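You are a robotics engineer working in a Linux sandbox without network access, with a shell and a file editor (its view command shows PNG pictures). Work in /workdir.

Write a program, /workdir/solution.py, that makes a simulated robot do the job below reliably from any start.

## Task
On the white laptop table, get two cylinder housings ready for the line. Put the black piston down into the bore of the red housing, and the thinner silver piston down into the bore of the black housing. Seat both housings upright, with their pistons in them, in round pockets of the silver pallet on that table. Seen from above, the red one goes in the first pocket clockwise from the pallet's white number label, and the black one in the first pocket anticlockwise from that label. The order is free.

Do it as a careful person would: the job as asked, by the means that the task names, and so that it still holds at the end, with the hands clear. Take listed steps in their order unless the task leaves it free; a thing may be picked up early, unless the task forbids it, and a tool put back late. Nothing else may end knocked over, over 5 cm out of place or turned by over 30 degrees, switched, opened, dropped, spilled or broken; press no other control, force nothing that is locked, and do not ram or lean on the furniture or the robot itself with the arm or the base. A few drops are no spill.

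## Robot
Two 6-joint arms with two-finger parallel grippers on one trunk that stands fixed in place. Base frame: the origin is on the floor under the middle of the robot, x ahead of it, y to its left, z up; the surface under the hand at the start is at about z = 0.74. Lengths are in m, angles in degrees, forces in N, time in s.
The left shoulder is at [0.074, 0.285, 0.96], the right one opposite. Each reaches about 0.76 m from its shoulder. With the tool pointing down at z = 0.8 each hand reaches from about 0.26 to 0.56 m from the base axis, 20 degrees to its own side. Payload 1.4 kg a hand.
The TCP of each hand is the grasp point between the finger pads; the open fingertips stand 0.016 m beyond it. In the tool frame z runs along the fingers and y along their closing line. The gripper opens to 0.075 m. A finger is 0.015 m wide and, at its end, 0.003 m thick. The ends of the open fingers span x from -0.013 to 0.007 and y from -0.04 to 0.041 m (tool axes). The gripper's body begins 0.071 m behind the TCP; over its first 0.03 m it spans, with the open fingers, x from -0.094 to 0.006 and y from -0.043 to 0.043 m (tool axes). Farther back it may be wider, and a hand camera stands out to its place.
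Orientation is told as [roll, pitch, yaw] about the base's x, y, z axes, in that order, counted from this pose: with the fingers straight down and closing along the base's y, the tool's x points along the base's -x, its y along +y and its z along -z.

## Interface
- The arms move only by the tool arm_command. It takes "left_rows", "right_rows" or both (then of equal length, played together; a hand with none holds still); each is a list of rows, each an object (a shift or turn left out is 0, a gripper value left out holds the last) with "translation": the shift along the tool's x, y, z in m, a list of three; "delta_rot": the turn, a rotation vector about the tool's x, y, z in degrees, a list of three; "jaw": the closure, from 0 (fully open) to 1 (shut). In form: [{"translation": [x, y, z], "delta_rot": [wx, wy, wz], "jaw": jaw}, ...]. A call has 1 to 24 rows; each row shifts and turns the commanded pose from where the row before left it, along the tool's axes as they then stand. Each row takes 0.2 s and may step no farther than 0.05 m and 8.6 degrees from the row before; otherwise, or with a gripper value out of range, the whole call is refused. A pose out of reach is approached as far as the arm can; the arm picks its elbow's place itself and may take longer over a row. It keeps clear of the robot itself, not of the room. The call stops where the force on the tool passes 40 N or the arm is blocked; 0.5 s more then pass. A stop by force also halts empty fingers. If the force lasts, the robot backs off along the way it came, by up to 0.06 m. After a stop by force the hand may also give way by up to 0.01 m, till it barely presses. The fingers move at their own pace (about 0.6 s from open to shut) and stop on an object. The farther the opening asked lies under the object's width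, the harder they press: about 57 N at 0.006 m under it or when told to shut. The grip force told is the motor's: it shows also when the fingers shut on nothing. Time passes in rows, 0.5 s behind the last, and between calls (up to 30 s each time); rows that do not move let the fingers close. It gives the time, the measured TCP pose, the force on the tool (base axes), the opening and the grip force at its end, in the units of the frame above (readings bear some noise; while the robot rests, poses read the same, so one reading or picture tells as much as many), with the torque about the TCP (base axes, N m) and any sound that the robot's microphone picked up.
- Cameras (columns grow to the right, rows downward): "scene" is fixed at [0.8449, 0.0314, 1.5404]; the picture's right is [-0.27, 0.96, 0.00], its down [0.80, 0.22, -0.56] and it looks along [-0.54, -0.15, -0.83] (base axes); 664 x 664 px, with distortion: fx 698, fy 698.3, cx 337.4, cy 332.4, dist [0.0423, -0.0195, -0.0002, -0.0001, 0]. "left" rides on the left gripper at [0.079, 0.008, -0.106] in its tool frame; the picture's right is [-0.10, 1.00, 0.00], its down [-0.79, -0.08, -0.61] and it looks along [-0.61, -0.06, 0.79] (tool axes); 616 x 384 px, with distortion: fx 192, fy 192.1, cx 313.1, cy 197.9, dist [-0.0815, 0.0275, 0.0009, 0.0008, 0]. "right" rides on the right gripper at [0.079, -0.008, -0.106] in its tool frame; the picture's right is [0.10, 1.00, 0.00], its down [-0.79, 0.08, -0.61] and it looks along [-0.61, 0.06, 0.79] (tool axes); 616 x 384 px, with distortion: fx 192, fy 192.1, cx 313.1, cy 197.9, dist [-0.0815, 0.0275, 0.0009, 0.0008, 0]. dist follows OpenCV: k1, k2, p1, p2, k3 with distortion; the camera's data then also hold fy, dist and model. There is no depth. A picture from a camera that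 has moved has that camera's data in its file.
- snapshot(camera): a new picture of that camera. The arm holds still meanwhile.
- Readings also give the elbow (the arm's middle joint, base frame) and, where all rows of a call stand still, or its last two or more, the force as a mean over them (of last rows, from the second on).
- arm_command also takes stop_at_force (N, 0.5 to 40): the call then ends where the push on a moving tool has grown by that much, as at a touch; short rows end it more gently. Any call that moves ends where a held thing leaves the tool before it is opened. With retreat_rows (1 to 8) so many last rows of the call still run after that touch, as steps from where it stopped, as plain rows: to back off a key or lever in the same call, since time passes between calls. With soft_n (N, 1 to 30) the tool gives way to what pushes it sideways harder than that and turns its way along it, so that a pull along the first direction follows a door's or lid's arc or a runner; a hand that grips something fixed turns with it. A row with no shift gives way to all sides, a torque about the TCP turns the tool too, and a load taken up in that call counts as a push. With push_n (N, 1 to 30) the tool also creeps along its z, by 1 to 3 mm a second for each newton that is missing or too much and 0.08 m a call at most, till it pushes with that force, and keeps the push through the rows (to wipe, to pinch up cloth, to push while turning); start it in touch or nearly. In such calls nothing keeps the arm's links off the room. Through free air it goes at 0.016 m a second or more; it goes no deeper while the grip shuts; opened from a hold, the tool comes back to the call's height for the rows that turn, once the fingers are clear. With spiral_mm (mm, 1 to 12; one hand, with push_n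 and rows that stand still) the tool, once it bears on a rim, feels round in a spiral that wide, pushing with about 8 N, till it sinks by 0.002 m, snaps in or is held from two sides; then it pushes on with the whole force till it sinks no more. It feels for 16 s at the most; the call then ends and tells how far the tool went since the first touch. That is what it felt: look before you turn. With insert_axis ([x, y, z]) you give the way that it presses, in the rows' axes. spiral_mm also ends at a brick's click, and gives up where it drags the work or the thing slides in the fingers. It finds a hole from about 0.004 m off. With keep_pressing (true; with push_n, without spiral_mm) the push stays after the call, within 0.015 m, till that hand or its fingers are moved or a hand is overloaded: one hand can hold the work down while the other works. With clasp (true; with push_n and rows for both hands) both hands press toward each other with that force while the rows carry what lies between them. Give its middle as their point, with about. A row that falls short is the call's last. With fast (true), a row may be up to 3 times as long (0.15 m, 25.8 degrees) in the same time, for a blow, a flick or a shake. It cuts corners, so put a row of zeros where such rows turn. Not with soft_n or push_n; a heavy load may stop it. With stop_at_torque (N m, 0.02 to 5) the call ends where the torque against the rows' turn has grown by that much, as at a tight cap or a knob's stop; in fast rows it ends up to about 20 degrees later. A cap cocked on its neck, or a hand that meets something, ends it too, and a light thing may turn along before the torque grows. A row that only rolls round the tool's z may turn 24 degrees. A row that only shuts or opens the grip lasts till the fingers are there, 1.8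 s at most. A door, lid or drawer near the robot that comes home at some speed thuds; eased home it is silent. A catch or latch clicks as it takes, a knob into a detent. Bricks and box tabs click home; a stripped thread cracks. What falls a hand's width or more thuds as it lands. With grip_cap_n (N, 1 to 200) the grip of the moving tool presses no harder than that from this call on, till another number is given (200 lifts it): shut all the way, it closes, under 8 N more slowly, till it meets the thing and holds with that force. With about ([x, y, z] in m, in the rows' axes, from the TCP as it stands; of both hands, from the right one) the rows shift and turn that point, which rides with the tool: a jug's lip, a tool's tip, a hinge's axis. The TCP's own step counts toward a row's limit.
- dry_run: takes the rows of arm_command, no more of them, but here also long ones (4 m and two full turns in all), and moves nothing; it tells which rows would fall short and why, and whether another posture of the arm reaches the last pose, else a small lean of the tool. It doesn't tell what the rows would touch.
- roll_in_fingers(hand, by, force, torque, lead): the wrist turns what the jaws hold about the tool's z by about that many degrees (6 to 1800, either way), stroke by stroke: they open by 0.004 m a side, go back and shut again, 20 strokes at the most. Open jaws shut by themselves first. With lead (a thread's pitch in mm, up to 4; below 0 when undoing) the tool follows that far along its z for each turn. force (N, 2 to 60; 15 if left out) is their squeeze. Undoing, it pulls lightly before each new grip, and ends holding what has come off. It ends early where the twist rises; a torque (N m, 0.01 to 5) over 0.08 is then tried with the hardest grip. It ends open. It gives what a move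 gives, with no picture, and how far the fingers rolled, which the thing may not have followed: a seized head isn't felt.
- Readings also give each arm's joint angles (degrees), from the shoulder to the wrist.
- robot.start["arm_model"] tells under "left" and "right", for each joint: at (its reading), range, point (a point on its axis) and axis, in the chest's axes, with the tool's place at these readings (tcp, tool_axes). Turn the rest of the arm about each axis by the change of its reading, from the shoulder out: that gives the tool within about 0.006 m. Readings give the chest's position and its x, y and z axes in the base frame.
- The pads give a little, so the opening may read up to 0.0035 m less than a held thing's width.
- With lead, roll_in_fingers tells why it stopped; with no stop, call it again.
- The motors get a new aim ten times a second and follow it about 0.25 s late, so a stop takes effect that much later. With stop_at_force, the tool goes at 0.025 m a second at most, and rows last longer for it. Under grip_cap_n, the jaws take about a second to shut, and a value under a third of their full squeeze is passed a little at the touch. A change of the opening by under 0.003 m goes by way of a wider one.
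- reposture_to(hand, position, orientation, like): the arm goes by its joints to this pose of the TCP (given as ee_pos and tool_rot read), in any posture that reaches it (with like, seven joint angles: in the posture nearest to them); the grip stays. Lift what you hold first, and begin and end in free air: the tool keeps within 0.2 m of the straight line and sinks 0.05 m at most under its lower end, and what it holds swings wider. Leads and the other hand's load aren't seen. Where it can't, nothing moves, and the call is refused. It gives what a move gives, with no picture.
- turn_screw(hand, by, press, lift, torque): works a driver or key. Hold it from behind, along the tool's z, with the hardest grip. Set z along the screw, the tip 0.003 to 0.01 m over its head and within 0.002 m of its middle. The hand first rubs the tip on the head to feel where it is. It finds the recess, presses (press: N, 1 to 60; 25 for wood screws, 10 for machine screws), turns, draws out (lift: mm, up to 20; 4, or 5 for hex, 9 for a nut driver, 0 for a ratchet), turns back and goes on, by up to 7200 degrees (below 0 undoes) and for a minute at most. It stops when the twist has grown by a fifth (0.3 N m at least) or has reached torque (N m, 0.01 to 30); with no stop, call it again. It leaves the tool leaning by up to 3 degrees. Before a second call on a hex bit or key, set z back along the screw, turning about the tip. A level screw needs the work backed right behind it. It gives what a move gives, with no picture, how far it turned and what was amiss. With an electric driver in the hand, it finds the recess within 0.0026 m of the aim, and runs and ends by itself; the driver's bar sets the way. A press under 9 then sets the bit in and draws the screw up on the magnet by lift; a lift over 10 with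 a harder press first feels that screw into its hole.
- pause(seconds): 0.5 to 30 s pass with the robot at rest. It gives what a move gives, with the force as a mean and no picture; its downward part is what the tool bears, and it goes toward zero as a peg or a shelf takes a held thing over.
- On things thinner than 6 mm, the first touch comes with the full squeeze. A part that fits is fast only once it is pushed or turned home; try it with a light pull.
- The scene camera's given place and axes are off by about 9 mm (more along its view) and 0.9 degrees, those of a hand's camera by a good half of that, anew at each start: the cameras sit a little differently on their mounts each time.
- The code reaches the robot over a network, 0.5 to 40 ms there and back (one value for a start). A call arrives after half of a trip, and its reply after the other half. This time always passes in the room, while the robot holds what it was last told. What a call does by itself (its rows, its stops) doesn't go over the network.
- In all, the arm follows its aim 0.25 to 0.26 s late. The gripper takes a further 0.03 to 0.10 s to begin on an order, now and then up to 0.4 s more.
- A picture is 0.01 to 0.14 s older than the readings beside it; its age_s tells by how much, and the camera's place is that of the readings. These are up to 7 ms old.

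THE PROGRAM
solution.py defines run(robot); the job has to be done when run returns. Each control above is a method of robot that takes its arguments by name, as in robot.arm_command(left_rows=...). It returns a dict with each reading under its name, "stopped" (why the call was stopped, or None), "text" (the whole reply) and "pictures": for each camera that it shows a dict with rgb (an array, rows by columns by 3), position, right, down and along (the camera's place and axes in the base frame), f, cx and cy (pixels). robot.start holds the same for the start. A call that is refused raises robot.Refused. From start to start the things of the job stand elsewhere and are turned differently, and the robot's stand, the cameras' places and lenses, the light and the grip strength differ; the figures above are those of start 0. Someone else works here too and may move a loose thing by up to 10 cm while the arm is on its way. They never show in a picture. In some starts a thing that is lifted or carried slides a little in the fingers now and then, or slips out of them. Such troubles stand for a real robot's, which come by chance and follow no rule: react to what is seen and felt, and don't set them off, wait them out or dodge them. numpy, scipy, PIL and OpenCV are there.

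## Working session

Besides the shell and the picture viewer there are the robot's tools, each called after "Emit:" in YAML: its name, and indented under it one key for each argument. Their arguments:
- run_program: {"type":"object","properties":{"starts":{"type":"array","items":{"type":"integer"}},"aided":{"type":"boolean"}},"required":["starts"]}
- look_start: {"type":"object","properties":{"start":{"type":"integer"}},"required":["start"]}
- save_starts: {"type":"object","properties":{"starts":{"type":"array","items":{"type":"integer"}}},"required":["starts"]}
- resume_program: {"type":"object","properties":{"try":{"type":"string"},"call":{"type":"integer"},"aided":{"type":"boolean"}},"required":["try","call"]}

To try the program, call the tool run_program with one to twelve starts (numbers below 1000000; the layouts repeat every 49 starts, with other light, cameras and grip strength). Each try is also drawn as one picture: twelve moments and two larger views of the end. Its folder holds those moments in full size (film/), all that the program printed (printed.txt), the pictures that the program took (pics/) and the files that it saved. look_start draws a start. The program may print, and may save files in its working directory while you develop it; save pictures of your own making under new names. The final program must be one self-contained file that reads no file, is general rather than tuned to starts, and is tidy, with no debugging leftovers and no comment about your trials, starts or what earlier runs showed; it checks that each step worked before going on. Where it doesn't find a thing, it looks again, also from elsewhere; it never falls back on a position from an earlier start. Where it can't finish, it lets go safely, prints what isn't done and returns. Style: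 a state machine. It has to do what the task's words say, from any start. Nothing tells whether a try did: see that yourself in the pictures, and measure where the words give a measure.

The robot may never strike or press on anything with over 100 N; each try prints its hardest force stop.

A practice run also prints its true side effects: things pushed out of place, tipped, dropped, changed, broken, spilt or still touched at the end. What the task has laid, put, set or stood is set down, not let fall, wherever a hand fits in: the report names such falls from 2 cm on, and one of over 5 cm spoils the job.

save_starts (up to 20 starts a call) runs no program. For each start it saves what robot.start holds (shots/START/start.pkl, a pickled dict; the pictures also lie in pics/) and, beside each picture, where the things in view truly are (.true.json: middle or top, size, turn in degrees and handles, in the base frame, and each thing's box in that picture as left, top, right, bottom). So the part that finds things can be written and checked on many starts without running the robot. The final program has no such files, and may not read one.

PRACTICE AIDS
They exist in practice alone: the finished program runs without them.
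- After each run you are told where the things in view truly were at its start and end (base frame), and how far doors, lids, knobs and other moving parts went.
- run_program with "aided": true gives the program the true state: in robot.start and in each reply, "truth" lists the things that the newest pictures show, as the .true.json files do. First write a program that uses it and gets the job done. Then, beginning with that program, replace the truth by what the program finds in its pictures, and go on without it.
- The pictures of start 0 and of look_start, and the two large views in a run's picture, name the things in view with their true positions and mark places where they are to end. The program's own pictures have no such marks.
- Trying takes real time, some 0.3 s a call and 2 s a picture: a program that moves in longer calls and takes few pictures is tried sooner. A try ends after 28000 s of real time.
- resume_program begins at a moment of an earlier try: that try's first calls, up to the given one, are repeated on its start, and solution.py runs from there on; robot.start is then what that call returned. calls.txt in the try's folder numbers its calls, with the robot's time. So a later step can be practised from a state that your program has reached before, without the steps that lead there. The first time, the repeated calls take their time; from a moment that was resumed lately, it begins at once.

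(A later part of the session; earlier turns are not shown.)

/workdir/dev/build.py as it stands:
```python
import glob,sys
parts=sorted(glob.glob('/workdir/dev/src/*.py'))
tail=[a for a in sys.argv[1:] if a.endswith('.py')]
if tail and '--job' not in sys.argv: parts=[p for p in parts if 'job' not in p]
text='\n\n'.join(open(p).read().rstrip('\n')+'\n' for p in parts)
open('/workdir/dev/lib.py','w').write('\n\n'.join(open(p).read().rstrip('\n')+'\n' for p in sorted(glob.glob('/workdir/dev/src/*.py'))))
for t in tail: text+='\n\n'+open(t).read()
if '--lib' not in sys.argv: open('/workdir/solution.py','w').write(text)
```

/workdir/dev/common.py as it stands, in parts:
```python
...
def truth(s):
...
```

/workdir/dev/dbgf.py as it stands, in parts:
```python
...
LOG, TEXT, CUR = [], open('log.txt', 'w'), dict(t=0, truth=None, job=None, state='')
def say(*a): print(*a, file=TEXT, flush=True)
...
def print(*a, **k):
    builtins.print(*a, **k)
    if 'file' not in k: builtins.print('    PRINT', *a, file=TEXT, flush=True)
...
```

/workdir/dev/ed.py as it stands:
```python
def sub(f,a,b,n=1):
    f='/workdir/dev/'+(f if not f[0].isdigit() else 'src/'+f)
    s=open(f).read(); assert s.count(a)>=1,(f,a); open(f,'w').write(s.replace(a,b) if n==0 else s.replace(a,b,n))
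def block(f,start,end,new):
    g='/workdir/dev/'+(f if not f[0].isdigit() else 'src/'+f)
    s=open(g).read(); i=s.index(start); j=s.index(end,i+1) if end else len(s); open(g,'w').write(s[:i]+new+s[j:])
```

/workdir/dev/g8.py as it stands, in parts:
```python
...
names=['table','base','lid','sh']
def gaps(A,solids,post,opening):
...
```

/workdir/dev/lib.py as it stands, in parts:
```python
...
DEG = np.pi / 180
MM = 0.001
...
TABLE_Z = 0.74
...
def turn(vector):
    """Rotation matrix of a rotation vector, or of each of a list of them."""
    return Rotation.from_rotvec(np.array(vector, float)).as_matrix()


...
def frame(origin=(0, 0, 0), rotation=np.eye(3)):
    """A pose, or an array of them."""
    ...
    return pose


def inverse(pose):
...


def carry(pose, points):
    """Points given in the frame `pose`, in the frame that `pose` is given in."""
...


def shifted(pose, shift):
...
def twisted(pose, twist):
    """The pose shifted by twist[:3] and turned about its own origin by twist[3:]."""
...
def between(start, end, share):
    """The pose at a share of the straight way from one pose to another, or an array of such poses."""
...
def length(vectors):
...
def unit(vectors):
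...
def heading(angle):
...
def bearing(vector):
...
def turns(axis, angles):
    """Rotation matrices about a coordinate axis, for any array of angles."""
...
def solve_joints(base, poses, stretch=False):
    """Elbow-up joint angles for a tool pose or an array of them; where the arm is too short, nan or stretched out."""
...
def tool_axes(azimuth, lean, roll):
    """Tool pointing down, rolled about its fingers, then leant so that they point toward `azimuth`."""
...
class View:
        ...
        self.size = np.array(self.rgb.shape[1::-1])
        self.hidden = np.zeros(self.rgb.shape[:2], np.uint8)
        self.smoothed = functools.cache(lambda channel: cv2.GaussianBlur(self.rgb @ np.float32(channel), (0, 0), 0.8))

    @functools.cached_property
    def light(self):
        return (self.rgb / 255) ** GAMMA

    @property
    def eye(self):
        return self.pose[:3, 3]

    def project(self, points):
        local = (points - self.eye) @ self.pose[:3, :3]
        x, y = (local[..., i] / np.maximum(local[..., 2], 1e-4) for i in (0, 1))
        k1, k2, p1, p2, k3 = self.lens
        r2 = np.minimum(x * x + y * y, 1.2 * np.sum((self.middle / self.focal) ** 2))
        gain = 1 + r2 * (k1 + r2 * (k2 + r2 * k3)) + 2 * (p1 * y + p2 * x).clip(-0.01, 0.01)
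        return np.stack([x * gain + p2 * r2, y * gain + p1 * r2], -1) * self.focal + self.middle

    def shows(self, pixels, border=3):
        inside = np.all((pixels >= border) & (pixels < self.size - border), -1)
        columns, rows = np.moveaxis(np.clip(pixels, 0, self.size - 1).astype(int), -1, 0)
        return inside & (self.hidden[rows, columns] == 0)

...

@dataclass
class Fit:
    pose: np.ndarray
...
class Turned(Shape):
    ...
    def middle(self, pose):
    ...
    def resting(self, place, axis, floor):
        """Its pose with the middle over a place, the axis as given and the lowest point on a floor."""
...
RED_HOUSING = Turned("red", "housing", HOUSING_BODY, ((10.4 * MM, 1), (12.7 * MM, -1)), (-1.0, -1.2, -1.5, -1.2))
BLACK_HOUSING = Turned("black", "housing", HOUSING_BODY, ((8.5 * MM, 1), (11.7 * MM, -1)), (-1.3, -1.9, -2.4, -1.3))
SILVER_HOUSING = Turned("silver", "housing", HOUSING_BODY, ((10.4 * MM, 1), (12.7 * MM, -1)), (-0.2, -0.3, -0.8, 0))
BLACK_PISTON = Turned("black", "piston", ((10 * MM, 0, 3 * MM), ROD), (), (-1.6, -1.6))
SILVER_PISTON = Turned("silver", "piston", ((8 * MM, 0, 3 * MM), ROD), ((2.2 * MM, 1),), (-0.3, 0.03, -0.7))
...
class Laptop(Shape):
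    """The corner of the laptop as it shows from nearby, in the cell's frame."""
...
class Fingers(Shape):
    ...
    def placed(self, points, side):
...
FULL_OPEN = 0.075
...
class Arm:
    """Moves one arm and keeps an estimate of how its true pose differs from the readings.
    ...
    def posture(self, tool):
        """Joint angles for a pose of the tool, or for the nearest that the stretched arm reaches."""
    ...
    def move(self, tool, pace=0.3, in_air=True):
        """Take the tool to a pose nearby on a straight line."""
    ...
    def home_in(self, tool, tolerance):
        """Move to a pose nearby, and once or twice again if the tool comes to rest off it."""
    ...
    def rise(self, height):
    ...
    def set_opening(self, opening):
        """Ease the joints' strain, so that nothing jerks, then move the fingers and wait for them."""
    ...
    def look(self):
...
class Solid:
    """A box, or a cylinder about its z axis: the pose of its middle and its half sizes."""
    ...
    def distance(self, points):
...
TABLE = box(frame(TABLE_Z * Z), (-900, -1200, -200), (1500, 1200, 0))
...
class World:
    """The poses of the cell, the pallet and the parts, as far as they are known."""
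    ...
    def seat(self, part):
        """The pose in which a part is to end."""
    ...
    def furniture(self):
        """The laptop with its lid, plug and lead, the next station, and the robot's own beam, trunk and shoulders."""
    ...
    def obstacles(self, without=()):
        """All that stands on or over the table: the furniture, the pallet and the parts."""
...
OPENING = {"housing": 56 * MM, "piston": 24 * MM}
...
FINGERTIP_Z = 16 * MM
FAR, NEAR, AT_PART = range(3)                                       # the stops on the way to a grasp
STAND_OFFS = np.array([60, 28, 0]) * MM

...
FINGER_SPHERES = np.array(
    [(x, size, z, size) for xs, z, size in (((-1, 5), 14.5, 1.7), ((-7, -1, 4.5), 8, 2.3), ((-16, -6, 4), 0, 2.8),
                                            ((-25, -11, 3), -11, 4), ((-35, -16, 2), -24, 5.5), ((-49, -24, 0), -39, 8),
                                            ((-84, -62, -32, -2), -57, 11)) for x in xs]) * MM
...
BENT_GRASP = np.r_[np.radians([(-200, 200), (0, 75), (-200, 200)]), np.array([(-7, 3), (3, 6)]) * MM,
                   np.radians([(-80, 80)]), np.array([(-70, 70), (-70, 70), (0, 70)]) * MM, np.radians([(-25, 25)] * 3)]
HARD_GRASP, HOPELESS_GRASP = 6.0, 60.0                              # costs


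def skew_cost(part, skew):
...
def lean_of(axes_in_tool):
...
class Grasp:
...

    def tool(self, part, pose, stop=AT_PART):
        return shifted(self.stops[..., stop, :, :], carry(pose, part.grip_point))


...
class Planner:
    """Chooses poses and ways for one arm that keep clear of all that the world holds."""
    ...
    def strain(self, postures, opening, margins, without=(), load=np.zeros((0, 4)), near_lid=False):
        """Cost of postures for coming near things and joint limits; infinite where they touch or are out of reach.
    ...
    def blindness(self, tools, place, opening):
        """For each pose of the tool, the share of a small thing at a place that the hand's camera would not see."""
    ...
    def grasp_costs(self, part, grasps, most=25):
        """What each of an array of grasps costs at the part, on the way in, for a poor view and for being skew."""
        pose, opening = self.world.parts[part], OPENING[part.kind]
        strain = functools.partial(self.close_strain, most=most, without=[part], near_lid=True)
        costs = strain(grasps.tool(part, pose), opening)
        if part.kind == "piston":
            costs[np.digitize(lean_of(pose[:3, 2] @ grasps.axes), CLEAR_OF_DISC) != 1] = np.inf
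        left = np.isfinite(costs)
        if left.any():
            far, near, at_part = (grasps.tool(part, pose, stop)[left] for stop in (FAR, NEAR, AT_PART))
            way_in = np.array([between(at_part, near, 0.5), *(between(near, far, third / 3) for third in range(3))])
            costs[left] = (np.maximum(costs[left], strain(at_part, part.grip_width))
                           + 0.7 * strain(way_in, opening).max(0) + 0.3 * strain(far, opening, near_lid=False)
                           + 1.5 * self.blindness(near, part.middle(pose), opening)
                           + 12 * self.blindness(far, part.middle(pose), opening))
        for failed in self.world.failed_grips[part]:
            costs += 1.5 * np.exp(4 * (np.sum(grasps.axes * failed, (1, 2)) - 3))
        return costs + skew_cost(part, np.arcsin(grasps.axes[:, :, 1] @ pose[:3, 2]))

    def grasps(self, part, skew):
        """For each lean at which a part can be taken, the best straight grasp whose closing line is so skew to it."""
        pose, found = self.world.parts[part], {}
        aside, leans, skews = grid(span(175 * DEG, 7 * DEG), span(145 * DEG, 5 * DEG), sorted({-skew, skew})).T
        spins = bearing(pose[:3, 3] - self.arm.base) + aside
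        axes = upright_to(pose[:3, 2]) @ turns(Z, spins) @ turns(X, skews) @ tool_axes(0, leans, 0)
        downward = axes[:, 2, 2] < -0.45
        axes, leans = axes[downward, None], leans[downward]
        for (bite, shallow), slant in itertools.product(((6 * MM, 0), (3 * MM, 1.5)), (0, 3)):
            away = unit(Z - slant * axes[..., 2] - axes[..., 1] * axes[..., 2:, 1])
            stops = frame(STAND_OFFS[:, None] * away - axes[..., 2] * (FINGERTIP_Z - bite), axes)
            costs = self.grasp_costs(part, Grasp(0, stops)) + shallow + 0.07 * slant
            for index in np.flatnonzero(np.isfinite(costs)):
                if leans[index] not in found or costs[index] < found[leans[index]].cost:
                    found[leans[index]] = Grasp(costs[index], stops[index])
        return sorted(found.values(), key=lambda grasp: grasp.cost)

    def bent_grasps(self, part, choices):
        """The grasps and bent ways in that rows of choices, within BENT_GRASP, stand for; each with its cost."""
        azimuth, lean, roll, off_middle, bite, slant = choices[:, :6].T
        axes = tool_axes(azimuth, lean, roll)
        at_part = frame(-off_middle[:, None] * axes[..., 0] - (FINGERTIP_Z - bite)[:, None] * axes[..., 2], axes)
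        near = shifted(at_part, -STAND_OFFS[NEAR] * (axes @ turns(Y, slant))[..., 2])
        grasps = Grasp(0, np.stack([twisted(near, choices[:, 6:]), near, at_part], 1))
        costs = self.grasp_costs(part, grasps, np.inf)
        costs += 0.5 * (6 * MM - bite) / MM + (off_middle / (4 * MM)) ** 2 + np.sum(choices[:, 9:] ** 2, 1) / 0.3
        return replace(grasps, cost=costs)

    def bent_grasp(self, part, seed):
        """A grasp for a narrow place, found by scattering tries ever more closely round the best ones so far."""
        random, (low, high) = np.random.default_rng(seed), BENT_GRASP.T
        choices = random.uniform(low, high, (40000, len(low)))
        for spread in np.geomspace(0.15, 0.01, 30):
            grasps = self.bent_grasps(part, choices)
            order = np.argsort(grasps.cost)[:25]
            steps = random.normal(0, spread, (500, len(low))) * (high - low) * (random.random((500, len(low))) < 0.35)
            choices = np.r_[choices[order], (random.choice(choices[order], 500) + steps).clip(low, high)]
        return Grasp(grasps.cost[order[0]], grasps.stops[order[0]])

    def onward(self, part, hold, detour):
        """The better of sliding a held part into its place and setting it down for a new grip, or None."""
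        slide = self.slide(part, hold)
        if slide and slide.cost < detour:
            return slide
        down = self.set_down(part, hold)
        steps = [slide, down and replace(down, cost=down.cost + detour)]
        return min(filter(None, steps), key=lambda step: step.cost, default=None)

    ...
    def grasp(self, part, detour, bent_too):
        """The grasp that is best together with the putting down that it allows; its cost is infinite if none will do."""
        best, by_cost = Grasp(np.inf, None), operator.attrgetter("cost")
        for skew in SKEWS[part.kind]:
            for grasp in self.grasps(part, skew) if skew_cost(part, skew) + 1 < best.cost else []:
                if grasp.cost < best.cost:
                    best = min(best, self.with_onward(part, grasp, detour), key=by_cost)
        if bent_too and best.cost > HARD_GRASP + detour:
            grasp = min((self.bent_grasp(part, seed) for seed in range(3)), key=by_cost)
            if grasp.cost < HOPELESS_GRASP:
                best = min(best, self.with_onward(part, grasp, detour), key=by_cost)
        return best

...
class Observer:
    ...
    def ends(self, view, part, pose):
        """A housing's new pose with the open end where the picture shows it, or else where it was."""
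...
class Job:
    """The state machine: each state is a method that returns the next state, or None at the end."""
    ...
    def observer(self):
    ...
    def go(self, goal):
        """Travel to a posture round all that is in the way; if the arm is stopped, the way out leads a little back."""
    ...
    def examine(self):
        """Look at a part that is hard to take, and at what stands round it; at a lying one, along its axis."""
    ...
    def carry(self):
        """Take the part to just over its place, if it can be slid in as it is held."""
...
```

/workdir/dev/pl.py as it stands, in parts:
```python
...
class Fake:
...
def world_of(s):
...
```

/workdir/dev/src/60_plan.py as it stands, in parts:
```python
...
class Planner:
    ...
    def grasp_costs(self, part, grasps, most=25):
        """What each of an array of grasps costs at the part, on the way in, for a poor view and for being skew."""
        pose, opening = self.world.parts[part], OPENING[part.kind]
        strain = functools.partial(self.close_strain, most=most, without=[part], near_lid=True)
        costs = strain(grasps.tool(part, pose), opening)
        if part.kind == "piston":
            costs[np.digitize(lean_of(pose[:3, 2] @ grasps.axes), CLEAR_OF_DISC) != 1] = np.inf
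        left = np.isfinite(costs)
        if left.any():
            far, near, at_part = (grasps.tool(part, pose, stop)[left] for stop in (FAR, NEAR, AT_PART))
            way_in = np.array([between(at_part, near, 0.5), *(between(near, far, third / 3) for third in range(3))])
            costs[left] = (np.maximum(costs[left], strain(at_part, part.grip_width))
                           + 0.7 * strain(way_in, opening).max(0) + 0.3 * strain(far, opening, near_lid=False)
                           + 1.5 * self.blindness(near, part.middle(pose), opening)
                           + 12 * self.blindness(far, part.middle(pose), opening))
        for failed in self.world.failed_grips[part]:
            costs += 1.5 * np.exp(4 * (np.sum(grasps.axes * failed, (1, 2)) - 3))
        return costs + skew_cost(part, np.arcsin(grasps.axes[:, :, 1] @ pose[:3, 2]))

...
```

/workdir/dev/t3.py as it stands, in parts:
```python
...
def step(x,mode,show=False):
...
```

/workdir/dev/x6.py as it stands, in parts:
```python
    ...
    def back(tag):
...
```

```bash
cd /workdir/dev; cat > push.py <<'E'

# ---- experiment: does a standing piston slide or topple?
def psay(J):
    J.arm.look()
    for t in CUR['truth'] or []:
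        if t['name'] == 'small piston' and t['centre'][2] < .78: say('   TRUE piston', np.array(t['centre']) / MM, t['tilt'])
def push(J):
    arm, world, part = J.arm, J.world, SILVER_PISTON
    J.part = part; kind = int(abs(J.robot.start['right_ee_pos'][0]) * 1e4) % 1
    J.examine()
    p = world.parts[part][:3, 3]; b = bearing(p - arm.base)
    mode = MODE[round(float(length(p[:2])) * 100)] if False else CUR['mode']
    axes = turn(b * Z) @ turn((22 if mode == 'over' else 0) * DEG * X) @ tool_axes(0, 25 * DEG, 0)
    side = -np.sign(axes[2, 1]) if mode == 'over' else 1
    u = unit(side * axes[:, 1] * [1, 1, 0])
    arm.set_opening(0.03)
    def tool(ahead, z):
        return frame(world.parts[part][:3, 3] + z * Z + ahead * u - axes @ np.array([0.002, side * (0.015 + 0.0015), 0.016]), axes)
    start, z = (0, 0.024) if mode == 'top' else (-0.011, 0.012 if mode == 'over' else 0.009)
    J.go(arm.posture(tool(start, 0.08)))
    for h in (0.08, 0.045, 0.032):
        arm.move(tool(start, h)); say('seen', J.observer.part(arm.look(), part, 0.012)); arm.home_in(tool(start, h), 2 * MM)
    psay(J)
    say('mode', mode, 'u', u, 'axes', axes.round(2).tolist())
    z -= 0.006 * (mode == 'top')
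    arm.move(tool(start, z), 0.1, in_air=False)
    for d in range(10, 51, 10):
        arm.move(tool(start + d * MM, z), 0.1, in_air=False)
        say('  aim', d, 'tip', (carry(arm.tool, np.array([0.002, side * 0.0165, 0.016])) - world.parts[part][:3, 3]) @ np.c_[u, np.cross(Z, u), Z] / MM)
        psay(J)
    arm.rise(0.05); psay(J)
_choose = Job.choose
def choose(J):
    if J.arm.calibrated:
        for CUR['mode'] in (['over', 'top'] if J.world.parts[SILVER_PISTON][1, 3] > -0.2 else ['top', 'over']):
            try: push(J)
            except Interrupted as e: say('INT', e)
        return None
    return _choose(J)
Job.choose = choose
E
python - <<'E'
from pl import *
for s in range(49):
    T=truth(s)
    if 'small piston' in T and 'laptop lid' in T:
        W=world_of(s)
        if SILVER_PISTON not in W.parts: continue
        p=W.parts[SILVER_PISTON][:3,3];g=min(o.distance(p+.01*Z) for o in W.obstacles([SILVER_PISTON]))
        if g>.05: print(s,(p*1000).round()[:2],round(g*1000),round(length(p[:2]-[.06,-.3]),2))
E
cat dbg.py push.py > dbgf.py; python build.py dbgf.py --job
```

```text
0 [ 449. -339.] 57 0.39
1 [ 471. -239.] 81 0.42
4 [ 607. -320.] 61 0.55
9 [ 510. -245.] 72 0.45
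11 [ 520. -233.] 91 0.46
12 [ 561. -239.] 80 0.5
16 [ 500. -332.] 75 0.44
21 [ 485. -280.] 51 0.43
22 [ 447. -346.] 51 0.39
24 [ 535. -322.] 50 0.48
25 [ 404. -255.] 54 0.35
26 [ 542. -261.] 79 0.48
27 [ 535. -358.] 69 0.48
31 [ 506. -322.] 79 0.45
33 [ 542. -251.] 86 0.48
34 [ 506. -296.] 54 0.45
36 [ 555. -308.] 53 0.5
39 [ 511. -327.] 68 0.45
43 [ 518. -480.] 58 0.49
45 [ 588. -329.] 66 0.53
46 [ 519. -481.] 58 0.49
47 [ 438. -416.] 65 0.4
48 [ 497. -241.] 64 0.44
```

```bash
cd /workdir/dev; sed -i 's/\[1, 3\] > -0.2 /[1, 3] > -0.28 /' push.py; cat dbg.py push.py > dbgf.py; python build.py dbgf.py --job
```

```text
(no output)
```

Emit:
run_program:
  starts: [11,16]
  aided: true

```text
start 11: the program ran to its end; ended at 106 s after 70 calls; force stops 0; side effects: none; picture: runs/026_start11/film.png
truly, at the start (base frame, m): large piston middle [0.731, -0.168, 0.752], turned -147.0 degrees; housing red top [0.664, -0.234, 0.743], turned -119.0 degrees; small piston middle [0.52, -0.233, 0.752], turned -57.0 degrees; housing black top [0.53, -0.076, 0.743], turned 1.0 degrees; large-bore housing middle [0.664, -0.234, 0.752], turned -129.0 degrees; fourth pocket of pallet 04 top [0.435, 0.167, 0.777], turned 173.0 degrees; small-bore housing middle [0.53, -0.076, 0.752], turned 95.0 degrees; second pocket of pallet 04 top [0.422, 0.057, 0.777], turned 173.0 degrees; network plug tab middle [0.379, -0.215, 0.765], turned to -0.0 degrees (shut 0.0, open 18.0); network plug middle [0.379, -0.214, 0.754], turned -137.0 degrees; carrier pallet middle [0.462, 0.107, 0.76], turned 173.0 degrees; laptop middle [0.263, -0.378, 0.752], turned -137.0 degrees; laptop lid middle [0.394, -0.518, 0.869], turned to 125.1 degrees (shut 0.0, open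 135.0); large-bore housing middle [0.552, -0.339, 0.752], turned 135.0 degrees; network lead middle [0.549, -0.046, 0.745]
truly, at the end (base frame, m): large piston middle [0.731, -0.168, 0.752], turned -147.0 degrees; housing red top [0.664, -0.234, 0.743], turned -119.0 degrees; small piston middle [0.531, -0.28, 0.752], turned -57.0 degrees; housing black top [0.53, -0.076, 0.743], turned 1.0 degrees; large-bore housing middle [0.664, -0.234, 0.752], turned -129.0 degrees; fourth pocket of pallet 04 top [0.435, 0.167, 0.777], turned 173.0 degrees; small-bore housing middle [0.53, -0.076, 0.752], turned 95.0 degrees; second pocket of pallet 04 top [0.422, 0.057, 0.777], turned 173.0 degrees; laptop lid middle [0.394, -0.518, 0.869], turned to 125.1 degrees (shut 0.0, open 135.0); laptop middle [0.263, -0.378, 0.752], turned -137.0 degrees; network plug tab middle [0.379, -0.215, 0.765], turned to -0.0 degrees (shut 0.0, open 18.0); network plug middle [0.379, -0.214, 0.754], turned -137.0 degrees
truly, parts that move: network plug tab turns from 0 (shut) to 18 (open) degrees: -0 at the start, -0 to -0 on the way, -0 at the end; laptop lid turns from 0 (shut) to 135 (open) degrees: 125.1 at the start, 125.1 to 125.1 on the way, 125.1 at the end; air pressure knob turns from 0 (shut) to 240 (open) degrees: 180 at the start, 180 to 180 on the way, 180 at the end
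Not done: the red housing is not in its place.
Not done: the black housing is not in its place.
Not done: the black piston is not in its place.
Not done: the silver piston is not in its place.

start 16: the program ran to its end; ended at 105 s after 75 calls; force stops 0; side effects: none; picture: runs/026_start16/film.png
truly, at the start (base frame, m): large piston middle [0.619, -0.306, 0.752], turned -139.0 degrees; housing red top [0.602, -0.226, 0.743], turned -127.0 degrees; small piston middle [0.5, -0.332, 0.752], turned 22.0 degrees; housing black top [0.491, -0.238, 0.743], turned -146.0 degrees; large-bore housing middle [0.602, -0.226, 0.752], turned -137.0 degrees; fourth pocket of pallet 04 top [0.433, -0.056, 0.777], turned 48.0 degrees; small-bore housing middle [0.491, -0.238, 0.752], turned -52.0 degrees; second pocket of pallet 04 top [0.351, 0.018, 0.777], turned 48.0 degrees; network plug tab middle [0.344, -0.321, 0.765], turned to -0.0 degrees (shut 0.0, open 18.0); network plug middle [0.344, -0.32, 0.754], turned -137.0 degrees; carrier pallet middle [0.369, -0.044, 0.76], turned 48.0 degrees; large-bore housing middle [0.516, -0.445, 0.752], turned 135.0 degrees; laptop middle [0.228, -0.484, 0.752], turned -137.0 degrees; laptop lid middle [0.358, -0.624, 0.869], turned to 125.1 degrees (shut 0.0, open 135.0); network lead middle [0.514, -0.152, 0.745]; paper sheet middle [0.757, -0.406, 0.74]
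truly, at the end (base frame, m): large piston middle [0.619, -0.306, 0.752], turned -139.0 degrees; housing red top [0.602, -0.226, 0.743], turned -127.0 degrees; small piston middle [0.507, -0.295, 0.746], turned 11.0 degrees; housing black top [0.491, -0.238, 0.743], turned -146.0 degrees; large-bore housing middle [0.602, -0.226, 0.752], turned -137.0 degrees; fourth pocket of pallet 04 top [0.433, -0.056, 0.777], turned 48.0 degrees; small-bore housing middle [0.491, -0.238, 0.752], turned -52.0 degrees; second pocket of pallet 04 top [0.351, 0.018, 0.777], turned 48.0 degrees; laptop lid middle [0.358, -0.624, 0.869], turned to 125.1 degrees (shut 0.0, open 135.0); laptop middle [0.228, -0.484, 0.752], turned -137.0 degrees; network plug tab middle [0.344, -0.321, 0.765], turned to -0.0 degrees (shut 0.0, open 18.0); network plug middle [0.344, -0.32, 0.754], turned -137.0 degrees
truly, parts that move: network plug tab turns from 0 (shut) to 18 (open) degrees: -0 at the start, -0 to -0 on the way, -0 at the end; laptop lid turns from 0 (shut) to 135 (open) degrees: 125.1 at the start, 125.1 to 125.1 on the way, 125.1 at the end; air pressure knob turns from 0 (shut) to 240 (open) degrees: 180 at the start, 180 to 180 on the way, 180 at the end
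Not done: the red housing is not in its place.
Not done: the black housing is not in its place.
Not done: the black piston is not in its place.
Not done: the silver piston is not in its place.
```

```bash
cd /workdir/dev; grep -hE "TRUE piston|mode|aim|INT|seen (T|F|N)" ../runs/026_start*/log.txt | cut -c1-120; python build.py
```

```text
seen True
seen True
seen True
   TRUE piston [ 520. -233.  752.] 0
mode over u [ 0.1 -1.  -0. ] axes [[-0.92, -0.14, 0.37], [0.02, 0.92, 0.4], [-0.39, 0.37, -0.84]]
  aim 10 tip [-1.3  1.9 15.5]
   TRUE piston [ 525. -242.  752.] 0
  aim 20 tip [ 9.   1.9 15.4]
   TRUE piston [ 526. -252.  752.] 0
  aim 30 tip [18.5  1.8 15.7]
   TRUE piston [ 528. -261.  752.] 0
  aim 40 tip [28.5  2.  15.7]
   TRUE piston [ 529. -270.  752.] 0
  aim 50 tip [38.6  2.3 15.9]
   TRUE piston [ 532. -280.  752.] 0
   TRUE piston [ 531. -280.  752.] 0
seen False
seen False
seen False
   TRUE piston [ 531. -280.  752.] 0
mode top u [-0.2  1.   0. ] axes [[-0.9, -0.15, 0.42], [-0.14, 0.99, 0.07], [-0.42, 0.0, -0.91]]
  aim 10 tip [ 8.2 -0.  17.4]
   TRUE piston [ 531. -280.  752.] 0
  aim 20 tip [19.1 -0.2 18. ]
   TRUE piston [ 531. -280.  752.] 0
  aim 30 tip [29.5 -0.1 17. ]
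   TRUE piston [ 531. -280.  752.] 0
  aim 40 tip [40.3 -2.8 19.6]
   TRUE piston [ 531. -280.  752.] 0
  aim 50 tip [49.  -0.9 20.2]
   TRUE piston [ 531. -280.  752.] 0
   TRUE piston [ 531. -280.  752.] 0
    PRINT Not done: the red housing is not in its place.
    PRINT Not done: the black housing is not in its place.
    PRINT Not done: the black piston is not in its place.
    PRINT Not done: the silver piston is not in its place.
seen True
seen True
seen True
   TRUE piston [ 500. -332.  752.] 0
mode top u [0.1 1.  0. ] axes [[-0.9, 0.09, 0.42], [0.08, 1.0, -0.04], [-0.42, 0.0, -0.91]]
  aim 10 tip [ 4.9 -7.2 27.6]
   TRUE piston [ 507. -330.  752.] 0
  aim 20 tip [15.3 -9.  27.6]
   TRUE piston [ 510. -320.  752.] 0
  aim 30 tip [24.9 -9.7 27.8]
   TRUE piston [ 511. -312.  752.] 1
  aim 40 tip [38.3 -9.7 28.5]
   TRUE piston [ 512. -303.  754.] 19
  aim 50 tip [50.2 -1.4 18.6]
   TRUE piston [ 507. -295.  746.] 100
   TRUE piston [ 507. -295.  746.] 100
seen True
seen True
seen True
   TRUE piston [ 507. -295.  746.] 100
mode over u [-0. -1. -0.] axes [[-0.9, 0.03, 0.43], [0.19, 0.93, 0.32], [-0.39, 0.37, -0.84]]
  aim 10 tip [-1.1  2.7 13.4]
   TRUE piston [ 507. -295.  746.] 100
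  aim 20 tip [ 8.2  0.7 13.2]
   TRUE piston [ 507. -295.  746.] 100
  aim 30 tip [18.7  2.4 14.8]
   TRUE piston [ 507. -295.  746.] 100
  aim 40 tip [28.5  1.8 14.2]
   TRUE piston [ 507. -295.  746.] 100
  aim 50 tip [39.   2.  13.8]
   TRUE piston [ 507. -295.  746.] 100
   TRUE piston [ 507. -295.  746.] 100
    PRINT Not done: the red housing is not in its place.
    PRINT Not done: the black housing is not in its place.
    PRINT Not done: the black piston is not in its place.
    PRINT Not done: the silver piston is not in its place.
```

```bash
cd /workdir/dev; cp -r src bak/src_026; cat > /tmp/e.py <<'E'
from ed import *
f='60_plan.py'
sub(f,'''FAR, NEAR, AT_PART = range(3)                                       # the stops on the way to a grasp
''','''FAR, NEAR, AT_PART, RAKED = range(4)                                # the stops on the way to a grasp, and a rake's end
''')
sub(f,'''HARD_GRASP, HOPELESS_GRASP = 6.0, 60.0                              # costs
''','''# A rake comes in as a bent grasp does, but beside the part, and slides it with a finger's back. It has these ranges
# too: which finger; how far the stroke veers from the closing line, and its length; the hand's turn meanwhile.
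RAKE = np.r_[BENT_GRASP, [(-1, 1), (-25 * DEG, 25 * DEG), (20 * MM, 45 * MM)], np.radians([(-20, 20)] * 3)]
RAKE_ASIDE, RAKE_PLAY = 49 * MM, 4 * MM                             # from the part to the TCP and to the finger
HARD_GRASP, HOPELESS_GRASP = 6.0, 60.0                              # costs
''')
sub(f,'''    def tool(self, part, pose, stop=AT_PART):
''','''    @property
    def is_rake(self):
        return self.stops.shape[-3] > RAKED

    def opening(self, part):
        return FULL_OPEN if self.is_rake else OPENING[part.kind]

    def tool(self, part, pose, stop=AT_PART):
''')
sub(f,'''self.world.parts[part], OPENING[part.kind]
        strain''','''self.world.parts[part], grasps.opening(part)
        strain''')
sub(f,'''            costs[left] = (np.maximum(costs[left], strain(at_part, part.grip_width))
''','''            if grasps.is_rake:
                raked = grasps.tool(part, pose, RAKED)[left]
                at_work = strain(np.array([between(at_part, raked, 0.5), raked]), opening).max(0)
            else:
                at_work = strain(at_part, part.grip_width)
            costs[left] = (np.maximum(costs[left], at_work)
''')
block(f,'    def bent_grasps(self','    def onward(self','''    def bent_grasps(self, part, choices):
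        """The grasps that rows of choices within BENT_GRASP stand for, each with its cost."""
        off_middle, bite = choices[:, 3:5].T
        grasps = Grasp(0, np.stack(bent_stops(choices), 1))
        costs = self.grasp_costs(part, grasps, np.inf)
        costs += 0.5 * (6 * MM - bite) / MM + (off_middle / (4 * MM)) ** 2 + np.sum(choices[:, 9:12] ** 2, 1) / 0.3
        return replace(grasps, cost=costs)

    def rakes(self, part, choices):
        """The rakes that rows of choices within RAKE stand for; each costs the more, the deeper under the lid it ends."""
        (off_middle, bite), (side, veer, stroke) = choices[:, 3:5].T, choices[:, 12:15].T
        stops = bent_stops(choices)
        toward = np.sign(side)[:, None] * stops[AT_PART][:, :3, 1]
        stops = [shifted(stop, -RAKE_ASIDE * toward) for stop in stops]
        slid = stroke[:, None] * heading(bearing(toward) + veer)
        raked = twisted(frame(), np.c_[slid + RAKE_PLAY * toward, choices[:, 15:]]) @ stops[AT_PART]
        rakes = Grasp(0, np.stack([*stops, raked], 1))
        depth = -carry(inverse(self.world.cell), self.world.parts[part][:3, 3] + slid)[:, 0]
        costs = self.grasp_costs(part, rakes, np.inf) + 0.7 * (depth / MM - 10).clip(0)
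        costs += 1.0 * (6 * MM - bite) / MM + (off_middle / (3 * MM)) ** 2 + (veer / (20 * DEG)) ** 2
        costs += (np.sum(choices[:, 9:12] ** 2, 1) + 3 * np.sum(choices[:, 15:] ** 2, 1)) / 0.3
        return replace(rakes, cost=costs)

''')
sub(f,'''@dataclass
class Slide:''','''def bent_stops(choices):
    """The stops of the bent ways in that rows of choices within BENT_GRASP stand for."""
    azimuth, lean, roll, off_middle, bite, slant = choices[:, :6].T
    axes = tool_axes(azimuth, lean, roll)
    at_part = frame(-off_middle[:, None] * axes[..., 0] - (FINGERTIP_Z - bite)[:, None] * axes[..., 2], axes)
    near = shifted(at_part, -STAND_OFFS[NEAR] * (axes @ turns(Y, slant))[..., 2])
    return twisted(near, choices[:, 6:12]), near, at_part


def cheapest(family, ranges):
    """The best of a family of grasps, found by scattering tries ever more closely round the best ones so far."""
    random, (low, high), found = np.random.default_rng(0), ranges.T, []
    for _ in range(3):
        choices = random.uniform(low, high, (40000, len(low)))
        for spread in np.geomspace(0.15, 0.01, 30):
            grasps = family(choices)
            order = np.argsort(grasps.cost)[:25]
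            steps = random.normal(0, spread, (500, len(low))) * (high - low) * (random.random((500, len(low))) < 0.35)
            choices = np.r_[choices[order], (random.choice(choices[order], 500) + steps).clip(low, high)]
        found.append(Grasp(grasps.cost[order[0]], grasps.stops[order[0]]))
    return min(found, key=BY_COST)


@dataclass
class Slide:''')
sub(f,'''HARD_GRASP, HOPELESS_GRASP = 6.0, 60.0                              # costs
''','''HARD_GRASP, HOPELESS_GRASP = 6.0, 60.0                              # costs
BY_COST = operator.attrgetter("cost")
''')
sub(f,'''best, by_cost = Grasp(np.inf, None), operator.attrgetter("cost")''','best = Grasp(np.inf, None)')
sub(f,'key=by_cost','key=BY_COST')
sub(f,'key=lambda grasp: grasp.cost)','key=BY_COST)')
sub(f,'key=lambda step: step.cost,','key=BY_COST,')
sub(f,'''grasp = min((self.bent_grasp(part, seed) for seed in range(3)), key=BY_COST)''','''grasp = cheapest(functools.partial(self.bent_grasps, part), BENT_GRASP)''')
E
PYTHONPATH=.:$PYTHONPATH python /tmp/e.py; python build.py --lib; sed -n '/^def twisted/,/^def [a-s]/p;/^def bearing/,/^$/p;/^def heading/,/^$/p;/^def between/,/^$/p' src/00_head.py
cat > g15.py <<'E'
from pl import *
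import lib
from g8 import gaps,names
s=int(sys.argv[1]);W=world_of(s);R=Fake(s);A=Arm(R,'left' if s==38 else 'right');part=SILVER_PISTON
for p in (RED_HOUSING,BLACK_HOUSING): W.parts[p]=W.seat(p);W.placed.add(p)
W.parts.pop(BLACK_PISTON,None)
F=W.furniture();solids=[TABLE,F[0],F[1],Solid(W.parts[SILVER_HOUSING]@frame(.0125*Z),np.array([.02,.02,.0125]),True)]
for mid in eval(sys.argv[2]):
    pose=W.parts[part]=part.resting(carry(W.cell,np.r_[mid,0]*MM),Z,TABLE_Z)
    P=Planner(A,W);t=time.time();g=cheapest(functools.partial(P.rakes,part),RAKE)
    print(f'{mid} cost {g.cost:.1f} {time.time()-t:.0f}s')
    if not np.isfinite(g.cost): continue
    for k in range(4):
        T=g.tool(part,pose,k);q=solve_joints(A.base,T);G=gaps(A,solids,q[None],np.array([.075]))
        tip=min((carry(inverse(W.cell)@T,np.array([.002,sd*.039,.016])) for sd in(-1,1)),key=lambda p:p[1])
        print('  ',k,'tip',(tip/MM).round(),f'lean {lean_of(T[2,:3])/DEG:.0f} skew {np.arcsin(T[2,1])/DEG:.0f}',(q/DEG).round(),{n:f'{x.min()/MM:.0f}{names[x[:,0].argmin()][0]}' for n,x in G.items() if x.min()<.03},'blind',P.blindness(T[None],part.middle(pose),.075).round(1),flush=True)
E
(python g15.py 5 "[(-31,-41),(-40,-50)]" > o0.txt & python g15.py 17 "[(-65,-65),(-40,-60)]" > o1.txt; wait); cat o0.txt o1.txt
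```

```text
def twisted(pose, twist):
    """The pose shifted by twist[:3] and turned about its own origin by twist[3:]."""
    return frame(pose[..., :3, 3] + twist[..., :3], turn(twist[..., 3:]) @ pose[..., :3, :3])


def twist_between(start, end):
    return np.r_[end[:3, 3] - start[:3, 3], turn_of(end[:3, :3] @ start[:3, :3].T)]


def between(start, end, share):
def between(start, end, share):
    """The pose at a share of the straight way from one pose to another, or an array of such poses."""
    turning = Rotation.from_matrix(end[..., :3, :3] @ start[..., :3, :3].swapaxes(-1, -2)).as_rotvec()
    return twisted(start, share * np.concatenate([(end - start)[..., :3, 3], turning], -1))

def heading(angle):
    return np.stack([np.cos(angle), np.sin(angle), 0 * angle], -1)

def bearing(vector):
    return np.arctan2(vector[..., 1], vector[..., 0])

(-31, -41) cost 116.2 62s
   0 tip [ 39. -22.  75.] lean 54 skew -11 [ 3. 46. 82. 55. 55. 80.] {} blind [0.8]
   1 tip [-36. -56.  47.] lean 59 skew -35 [-5. 69. 51. 86. 62. 79.] {'fing': '2l', 'body': '22l'} blind [1.]
   2 tip [-40. -38.  26.] lean 59 skew -35 [-4. 67. 60. 80. 62. 81.] {'fing': '-1l', 'body': '20l', 'cam': '26b'} blind [1.]
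   3 tip [-14. -51.  21.] lean 47 skew -22 [-7. 70. 48. 85. 47. 91.] {'fing': '11l', 'body': '5l'} blind [0.7]
(-40, -50) cost 47.3 60s
   0 tip [ 68. -25.  54.] lean -26 skew 21 [   5.   61.   60.   75.   29. -100.] {} blind [0.]
   1 tip [-25. -30.  25.] lean -44 skew 21 [  1.  74.  54.  86.  37. -71.] {'fing': '1l', 'body': '21t'} blind [1.]
   2 tip [-49. -44.  24.] lean -44 skew 21 [ -3.  71.  60.  81.  38. -75.] {'fing': '0l', 'body': '9l', 'cam': '22l'} blind [1.]
   3 tip [-31. -65.  20.] lean -32 skew 15 [ -6.  68.  57.  75.  29. -80.] {'fing': '0l', 'body': '5l', 'cam': '3l'} blind [1.]
(-65, -65) cost 617.4 65s
   0 tip [ 20. -53. 110.] lean 71 skew -34 [ 8. 51. 76. 75. 73. 77.] {'fing': '18l'} blind [1.]
   1 tip [-58. -73.  41.] lean 62 skew -52 [-2. 66. 66. 82. 70. 69.] {'fing': '-2l', 'body': '3l', 'cam': '27b'} blind [1.]
   2 tip [-75. -58.  24.] lean 62 skew -52 [-2. 63. 76. 73. 70. 68.] {'fing': '-3l', 'body': '-7l', 'cam': '10b'} blind [1.]
   3 tip [-39. -65.  17.] lean 52 skew -32 [-5. 66. 62. 83. 52. 88.] {'fing': '-3l', 'body': '-7l'} blind [1.]
(-40, -60) cost 23.5 64s
   0 tip [ 37. -67.  77.] lean 61 skew -7 [  5.  53.  74.  72.  60. 104.] {'fing': '18l'} blind [0.]
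   1 tip [-45. -71.  46.] lean 60 skew -31 [-3. 56. 76. 72. 62. 82.] {'fing': '3l', 'body': '9l', 'cam': '29b'} blind [1.]
   2 tip [-49. -55.  23.] lean 60 skew -31 [-2. 57. 82. 68. 61. 85.] {'fing': '2l', 'body': '7l', 'cam': '11b'} blind [1.]
   3 tip [-20. -62.  19.] lean 55 skew -19 [ -2.  64.  66.  82.  51. 105.] {'fing': '2l', 'body': '8l', 'cam': '20t'} blind [0.2]Traceback (most recent call last):
  File "/tmp/e.py", line 92, in <module>
    sub(f,'''grasp = min((self.bent_grasp(part, seed) for seed in range(3)), key=BY_COST)''','''grasp = cheapest(functools.partial(self.bent_grasps, part), BENT_GRASP)''')
    ~~~^^^^^^^^^^^^^^^^^^^^^^^^^^^^^^^^^^^^^^^^^^^^^^^^^^^^^^^^^^^^^^^^^^^^^^^^^^^^^^^^^^^^^^^^^^^^^^^^^^^^^^^^^^^^^^^^^^^^^^^^^^^^^^^^^^^^^^^^^^^^^^^^^^^^^^^^^^^^^^^^^^^^
  File "/workdir/dev/ed.py", line 3, in sub
    s=open(f).read(); assert s.count(a)>=1,(f,a); open(f,'w').write(s.replace(a,b) if n==0 else s.replace(a,b,n))
                             ^^^^^^^^^^^^^
AssertionError: ('/workdir/dev/src/60_plan.py', 'grasp = min((self.bent_grasp(part, seed) for seed in range(3)), key=BY_COST)')
```

```bash
cd /workdir/dev; cat ed.py; cat > /tmp/e.py <<'E'
from ed import *
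f='60_plan.py'
sub(f,'key=by_cost','key=BY_COST',0)
sub(f,'''grasp = min((self.bent_grasp(part, seed) for seed in range(3)), key=BY_COST)''','''grasp = cheapest(functools.partial(self.bent_grasps, part), BENT_GRASP)''')
block(f,'# A rake comes in','HARD_GRASP, HOPE','''# A rake comes in as a bent grasp does, but beside the part, and slides it with a finger's back. It has these ranges
# too: which finger; how far the stroke veers from the closing line; how far short of the part and how far under its
# grip point the finger starts; how far it slides the part; and the hand's turn meanwhile.
RAKE = np.r_[BENT_GRASP, [(-1, 1), (-25 * DEG, 25 * DEG)], np.array([(2, 16), (2, 13), (20, 45)]) * MM, np.radians([(-20, 20)] * 3)]
''')
sub(f,'most=most, without=[part], near_lid=True)','most=most, without=[] if grasps.is_rake else [part], near_lid=True)')
sub(f,'raked]), opening).max(0)','raked]), opening, without=[part]).max(0)')
block(f,'    def rakes(self','    def onward(self','''    def rakes(self, part, choices):
        """The rakes that rows of choices within RAKE stand for; each costs the more, the deeper under the lid it ends."""
        (off_middle, bite), (side, veer, short, lower, stroke) = choices[:, 3:5].T, choices[:, 12:17].T[..., None]
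        stops = bent_stops(choices)
        finger = np.sign(side) * stops[AT_PART][:, :3, 1] * (0.5 * FULL_OPEN + 3 * MM)
        ahead = heading(bearing(finger) + veer[:, 0])
        stops = [shifted(stop, -finger - (0.5 * part.grip_width + short) * ahead - lower * Z) for stop in stops]
        raked = shifted(twisted(shifted(stops[AT_PART], finger), np.c_[(short + stroke) * ahead, choices[:, 17:]]),
                        -(turn(choices[:, 17:]) @ finger[..., None])[..., 0])
        rakes = Grasp(0, np.stack([*stops, raked], 1))
        depth = -carry(inverse(self.world.cell), self.world.parts[part][:3, 3] + stroke * ahead)[:, 0]
        costs = self.grasp_costs(part, rakes, np.inf) + 0.7 * (depth / MM - 10).clip(0)
        costs += 1.0 * (6 * MM - bite) / MM + (off_middle / (3 * MM)) ** 2 + (veer[:, 0] / (20 * DEG)) ** 2
        costs += (np.sum(choices[:, 9:12] ** 2, 1) + 3 * np.sum(choices[:, 17:] ** 2, 1)) / 0.3
        return replace(rakes, cost=costs)

''')
E
PYTHONPATH=.:$PYTHONPATH python /tmp/e.py; python build.py --lib
sed -i "s/np.array(\[.02,.02,.0125\]),True)\]/np.array([.02,.02,.0125]),True),None];names.append('piston')/; s/^    P=Planner(A,W);t=time/    solids[4]=Solid(pose@frame(.012*Z),np.array([.004,.004,.012]),True)\n&/; s/{n:f'{x.min()\/MM:.0f}{names\[x\[:,0\].argmin()\]\[0\]}' for n,x in G.items() if x.min()<.03}/' '.join(f'{n}-{names[i]} {x[i,0]\/MM:.0f}' for n,x in G.items() for i in range(5) if x[i,0]<.012)/" g15.py
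(python g15.py 5 "[(-31,-41),(-40,-50)]" > o0.txt & python g15.py 17 "[(-50,-65),(-40,-60)]" > o1.txt; wait); cat o0.txt o1.txt
```

```text
def sub(f,a,b,n=1):
    f='/workdir/dev/'+(f if not f[0].isdigit() else 'src/'+f)
    s=open(f).read(); assert s.count(a)>=1,(f,a); open(f,'w').write(s.replace(a,b) if n==0 else s.replace(a,b,n))
def block(f,start,end,new):
    g='/workdir/dev/'+(f if not f[0].isdigit() else 'src/'+f)
    s=open(g).read(); i=s.index(start); j=s.index(end,i+1) if end else len(s); open(g,'w').write(s[:i]+new+s[j:])
(-31, -41) cost 228.3 55s
   0 tip [ 52. -46.  81.] lean 35 skew -14 [-5. 57. 53. 75. 37. 75.]  blind [0.7]
   1 tip [-46. -59.  35.] lean 55 skew -39 [-7. 71. 48. 86. 60. 74.] fing-lid 3 body-lid 3 blind [1.]
   2 tip [-51. -40.  15.] lean 55 skew -39 [-6. 68. 59. 80. 60. 76.] fing-base 9 fing-lid -1 fing-piston 1 body-lid 1 blind [1.]
   3 tip [-17. -46.  11.] lean 42 skew -20 [-8. 62. 64. 70. 43. 82.] fing-table 8 fing-base 11 fing-lid 5 fing-piston 10 body-lid -3 blind [0.8]
(-40, -50) cost 125.3 65s
   0 tip [-45.  61.  73.] lean 28 skew -37 [-2. 36. 96. 60. 44. 47.]  blind [1.]
   1 tip [-29. -25.  21.] lean 61 skew -32 [-1. 69. 59. 86. 61. 92.] fing-base 2 fing-lid -0 blind [1.]
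   2 tip [-51. -38.  10.] lean 61 skew -32 [-4. 67. 65. 77. 62. 86.] fing-table 7 fing-base 2 fing-lid -0 fing-piston 3 body-lid 8 cam-table 7 blind [1.]
   3 tip [-35. -59.   8.] lean 58 skew -21 [-6. 73. 50. 85. 55. 99.] fing-table 5 fing-base 9 fing-lid -0 fing-sh 9 fing-piston 5 body-lid -0 cam-table 6 blind [0.8]
(-50, -65) cost 480.8 75s
   0 tip [ 35. -49.  50.] lean -2 skew 3 [-9. 65. 44. 72. -3. 12.]  blind [1.]
   1 tip [-18. -72.  24.] lean -10 skew -1 [-13.  78.  28.  85.   1.  -2.] fing-sh 1 body-lid 3 blind [1.]
   2 tip [-32. -53.   9.] lean -10 skew -1 [-13.  68.  52.  71.   1.  -2.] fing-table 7 fing-lid 12 fing-sh 0 body-lid -7 wrist-lid 12 blind [1.]
   3 tip [-70. -72.   9.] lean -17 skew -3 [-16.  75.  40.  81.   6.  -9.] fing-table 4 fing-base 4 fing-lid -1 fing-sh 5 body-lid -7 fore-lid -6 wrist-lid -5 blind [1.]
(-40, -60) cost 200.6 68s
   0 tip [ 35. -95.  33.] lean 2 skew 1 [ -8.  65.  48.  65.  -2. -21.]  blind [1.]
   1 tip [ -7. -55.  31.] lean -18 skew -6 [ -5.  76.  34.  86.  10. -13.] fing-lid 6 blind [1.]
   2 tip [-25. -46.  12.] lean -18 skew -6 [ -6.  69.  52.  74.  11. -13.] fing-table 3 fing-lid 2 body-lid -2 blind [1.]
   3 tip [-55. -73.  12.] lean -17 skew -6 [-13.  76.  37.  82.   9. -10.] fing-table 3 fing-base 1 fing-lid 6 fing-sh 0 body-lid -2 blind [1.]
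```

```bash
cd /workdir/dev; cp -r src bak/src_rake; cp bak/src_026/*.py src/; python build.py --lib
cat > g16.py <<'E'
from pl import *
import lib
from g8 import gaps,names
s=5;W=world_of(s);R=Fake(s);A=Arm(R,'right');part=SILVER_PISTON
for p in (RED_HOUSING,BLACK_HOUSING): W.parts[p]=W.seat(p);W.placed.add(p)
W.parts.pop(BLACK_PISTON,None)
F=W.furniture();solids=[TABLE,F[0],F[1],Solid(W.parts[SILVER_HOUSING]@frame(.0125*Z),np.array([.02,.02,.0125]),True)]
f0=World.furniture
for d in eval(sys.argv[1]):
    def fur(self):
        S=f0(self);S[1].half=S[1].half-np.array([d,0,0])*MM;S[1].pose=S[1].pose@frame(-d*MM*Z);return S
    World.furniture=fur
    pose=W.parts[part];P=Planner(A,W);t=time.time();g=min((P.bent_grasp(part,k) for k in range(3)),key=lambda g:g.cost)
    print(f'{d} cost {g.cost:.1f} {time.time()-t:.0f}s',carry(inverse(g.tool(part,pose))@pose,part.grip_point)/MM)
    for k in range(3):
        T=g.tool(part,pose,k);q=solve_joints(A.base,T);G=gaps(A,solids,q[None],np.array([.024]))
        print('  ',k,f'lean {lean_of(T[2,:3])/DEG:.0f} skew {np.arcsin(T[2,1])/DEG:.0f}',(q/DEG).round(),' '.join(f'{n}-{names[i]} {x[i,0]/MM:.0f}' for n,x in G.items() for i in range(4) if x[i,0]<.012),'blind',P.blindness(T[None],part.middle(pose),.024).round(1),flush=True)
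    Fs=np.vstack([(FINGER_SPHERES+[0,.012,0,0])*[1,sd,1,1] for sd in(-1,1)]);Pw=carry(T,Fs[:,:3]);d=solids[2].distance(Pw)-Fs[:,3]
    for i in np.argsort(d)[:4]: print('      sphere',Fs[i]/MM,f'gap {d[i]/MM:.1f} lid frame',carry(inverse(W.cell@Laptop.lid),Pw[i])/MM)
E
(python g16.py "[0,7]" > o0.txt & python g16.py "[4,10]" > o1.txt; wait); cat o0.txt o1.txt
```

```text
0 cost 1307.7 56s [ 3.    0.   12.38]
   0 lean 6 skew -49 [  2.  55.  74.  33.  47. -19.]  blind [1.]
   1 lean 1 skew -49 [ -0.  55.  83.  34.  48. -10.] fing-base 6 fing-lid -5 blind [1.]
   2 lean 1 skew -49 [ -3.  56.  85.  27.  48. -14.] fing-table 8 fing-base 2 fing-lid -6 fing-sh 8 blind [1.]
      sphere [  2.  -17.5 -24.    5.5] gap -6.1 lid frame [-21.82  40.11   6.36]
      sphere [  0. -20. -39.   8.] gap -6.1 lid frame [-14.67  45.98  -5.87]
      sphere [  2.   17.5 -24.    5.5] gap -6.1 lid frame [-7.71  8.08  6.38]
      sphere [  0.  20. -39.   8.] gap -5.6 lid frame [ 1.46  9.38 -5.85]
7 cost 56.4 60s [ 3.   -0.   12.46]
   0 lean -62 skew -34 [  9.  70.  59.  54.  67. -50.]  blind [0.5]
   1 lean -35 skew -41 [  2.  71.  58.  59.  51. -23.] fing-base 4 fing-lid -1 blind [1.]
   2 lean -35 skew -41 [ -1.  69.  66.  50.  51. -27.] fing-table 1 fing-base 0 fing-lid -7 fing-sh 6 body-table 4 blind [1.]
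      sphere [  0. -20. -39.   8.] gap -7.4 lid frame [ 0.57 46.46  3.98]
      sphere [  2.   17.5 -24.    5.5] gap -7.0 lid frame [-9.13  7.23  5.51]
      sphere [  0.  20. -39.   8.] gap -5.8 lid frame [ 1.27  7.67 -5.76]
      sphere [  2.  -17.5 -24.    5.5] gap 1.5 lid frame [-9.74 41.17 14.03]
4 cost 414.7 54s [ 3.  0. 13.]
   0 lean 3 skew -16 [ -2.  64.  52.  55.  13. -27.] fing-sh 12 blind [1.]
   1 lean -25 skew -29 [ -3.  81.  28.  82.  36. -18.] fing-lid 2 fing-sh 11 blind [1.]
   2 lean -25 skew -29 [ -5.  75.  46.  70.  37. -21.] fing-table 10 fing-base 8 fing-lid -7 fing-sh 0 body-lid 1 blind [1.]
      sphere [ -2. -23. -57.  11.] gap -6.8 lid frame [ 4.21 70.25  1.54]
      sphere [  2.   17.5 -24.    5.5] gap -6.8 lid frame [-6.2  19.07  5.74]
      sphere [  0.  20. -39.   8.] gap -3.8 lid frame [ 4.13 23.98 -4.49]
      sphere [  0. -20. -39.   8.] gap -3.4 lid frame [-6.29 59.07 11.63]
10 cost 21.0 56s [ 3.   -0.   12.49]
   0 lean -9 skew -42 [  7.  71.  45.  58.  42. -18.]  blind [0.2]
   1 lean -24 skew -31 [ -2.  67.  56.  64.  38. -23.] fing-base 11 fing-lid -6 blind [1.]
   2 lean -24 skew -31 [ -4.  67.  60.  57.  38. -25.] fing-table 9 fing-base 6 fing-lid -8 fing-sh 2 body-lid 4 blind [1.]
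      sphere [  2.   17.5 -24.    5.5] gap -8.2 lid frame [-8.82 16.5   4.32]
      sphere [ -2. -23. -57.  11.] gap -8.0 lid frame [ 2.96 67.03 -3.  ]
      sphere [  0. -20. -39.   8.] gap -6.7 lid frame [-7.14 56.7   8.33]
      sphere [  0.  20. -39.   8.] gap -5.0 lid frame [ 0.89 20.57 -6.84]
```

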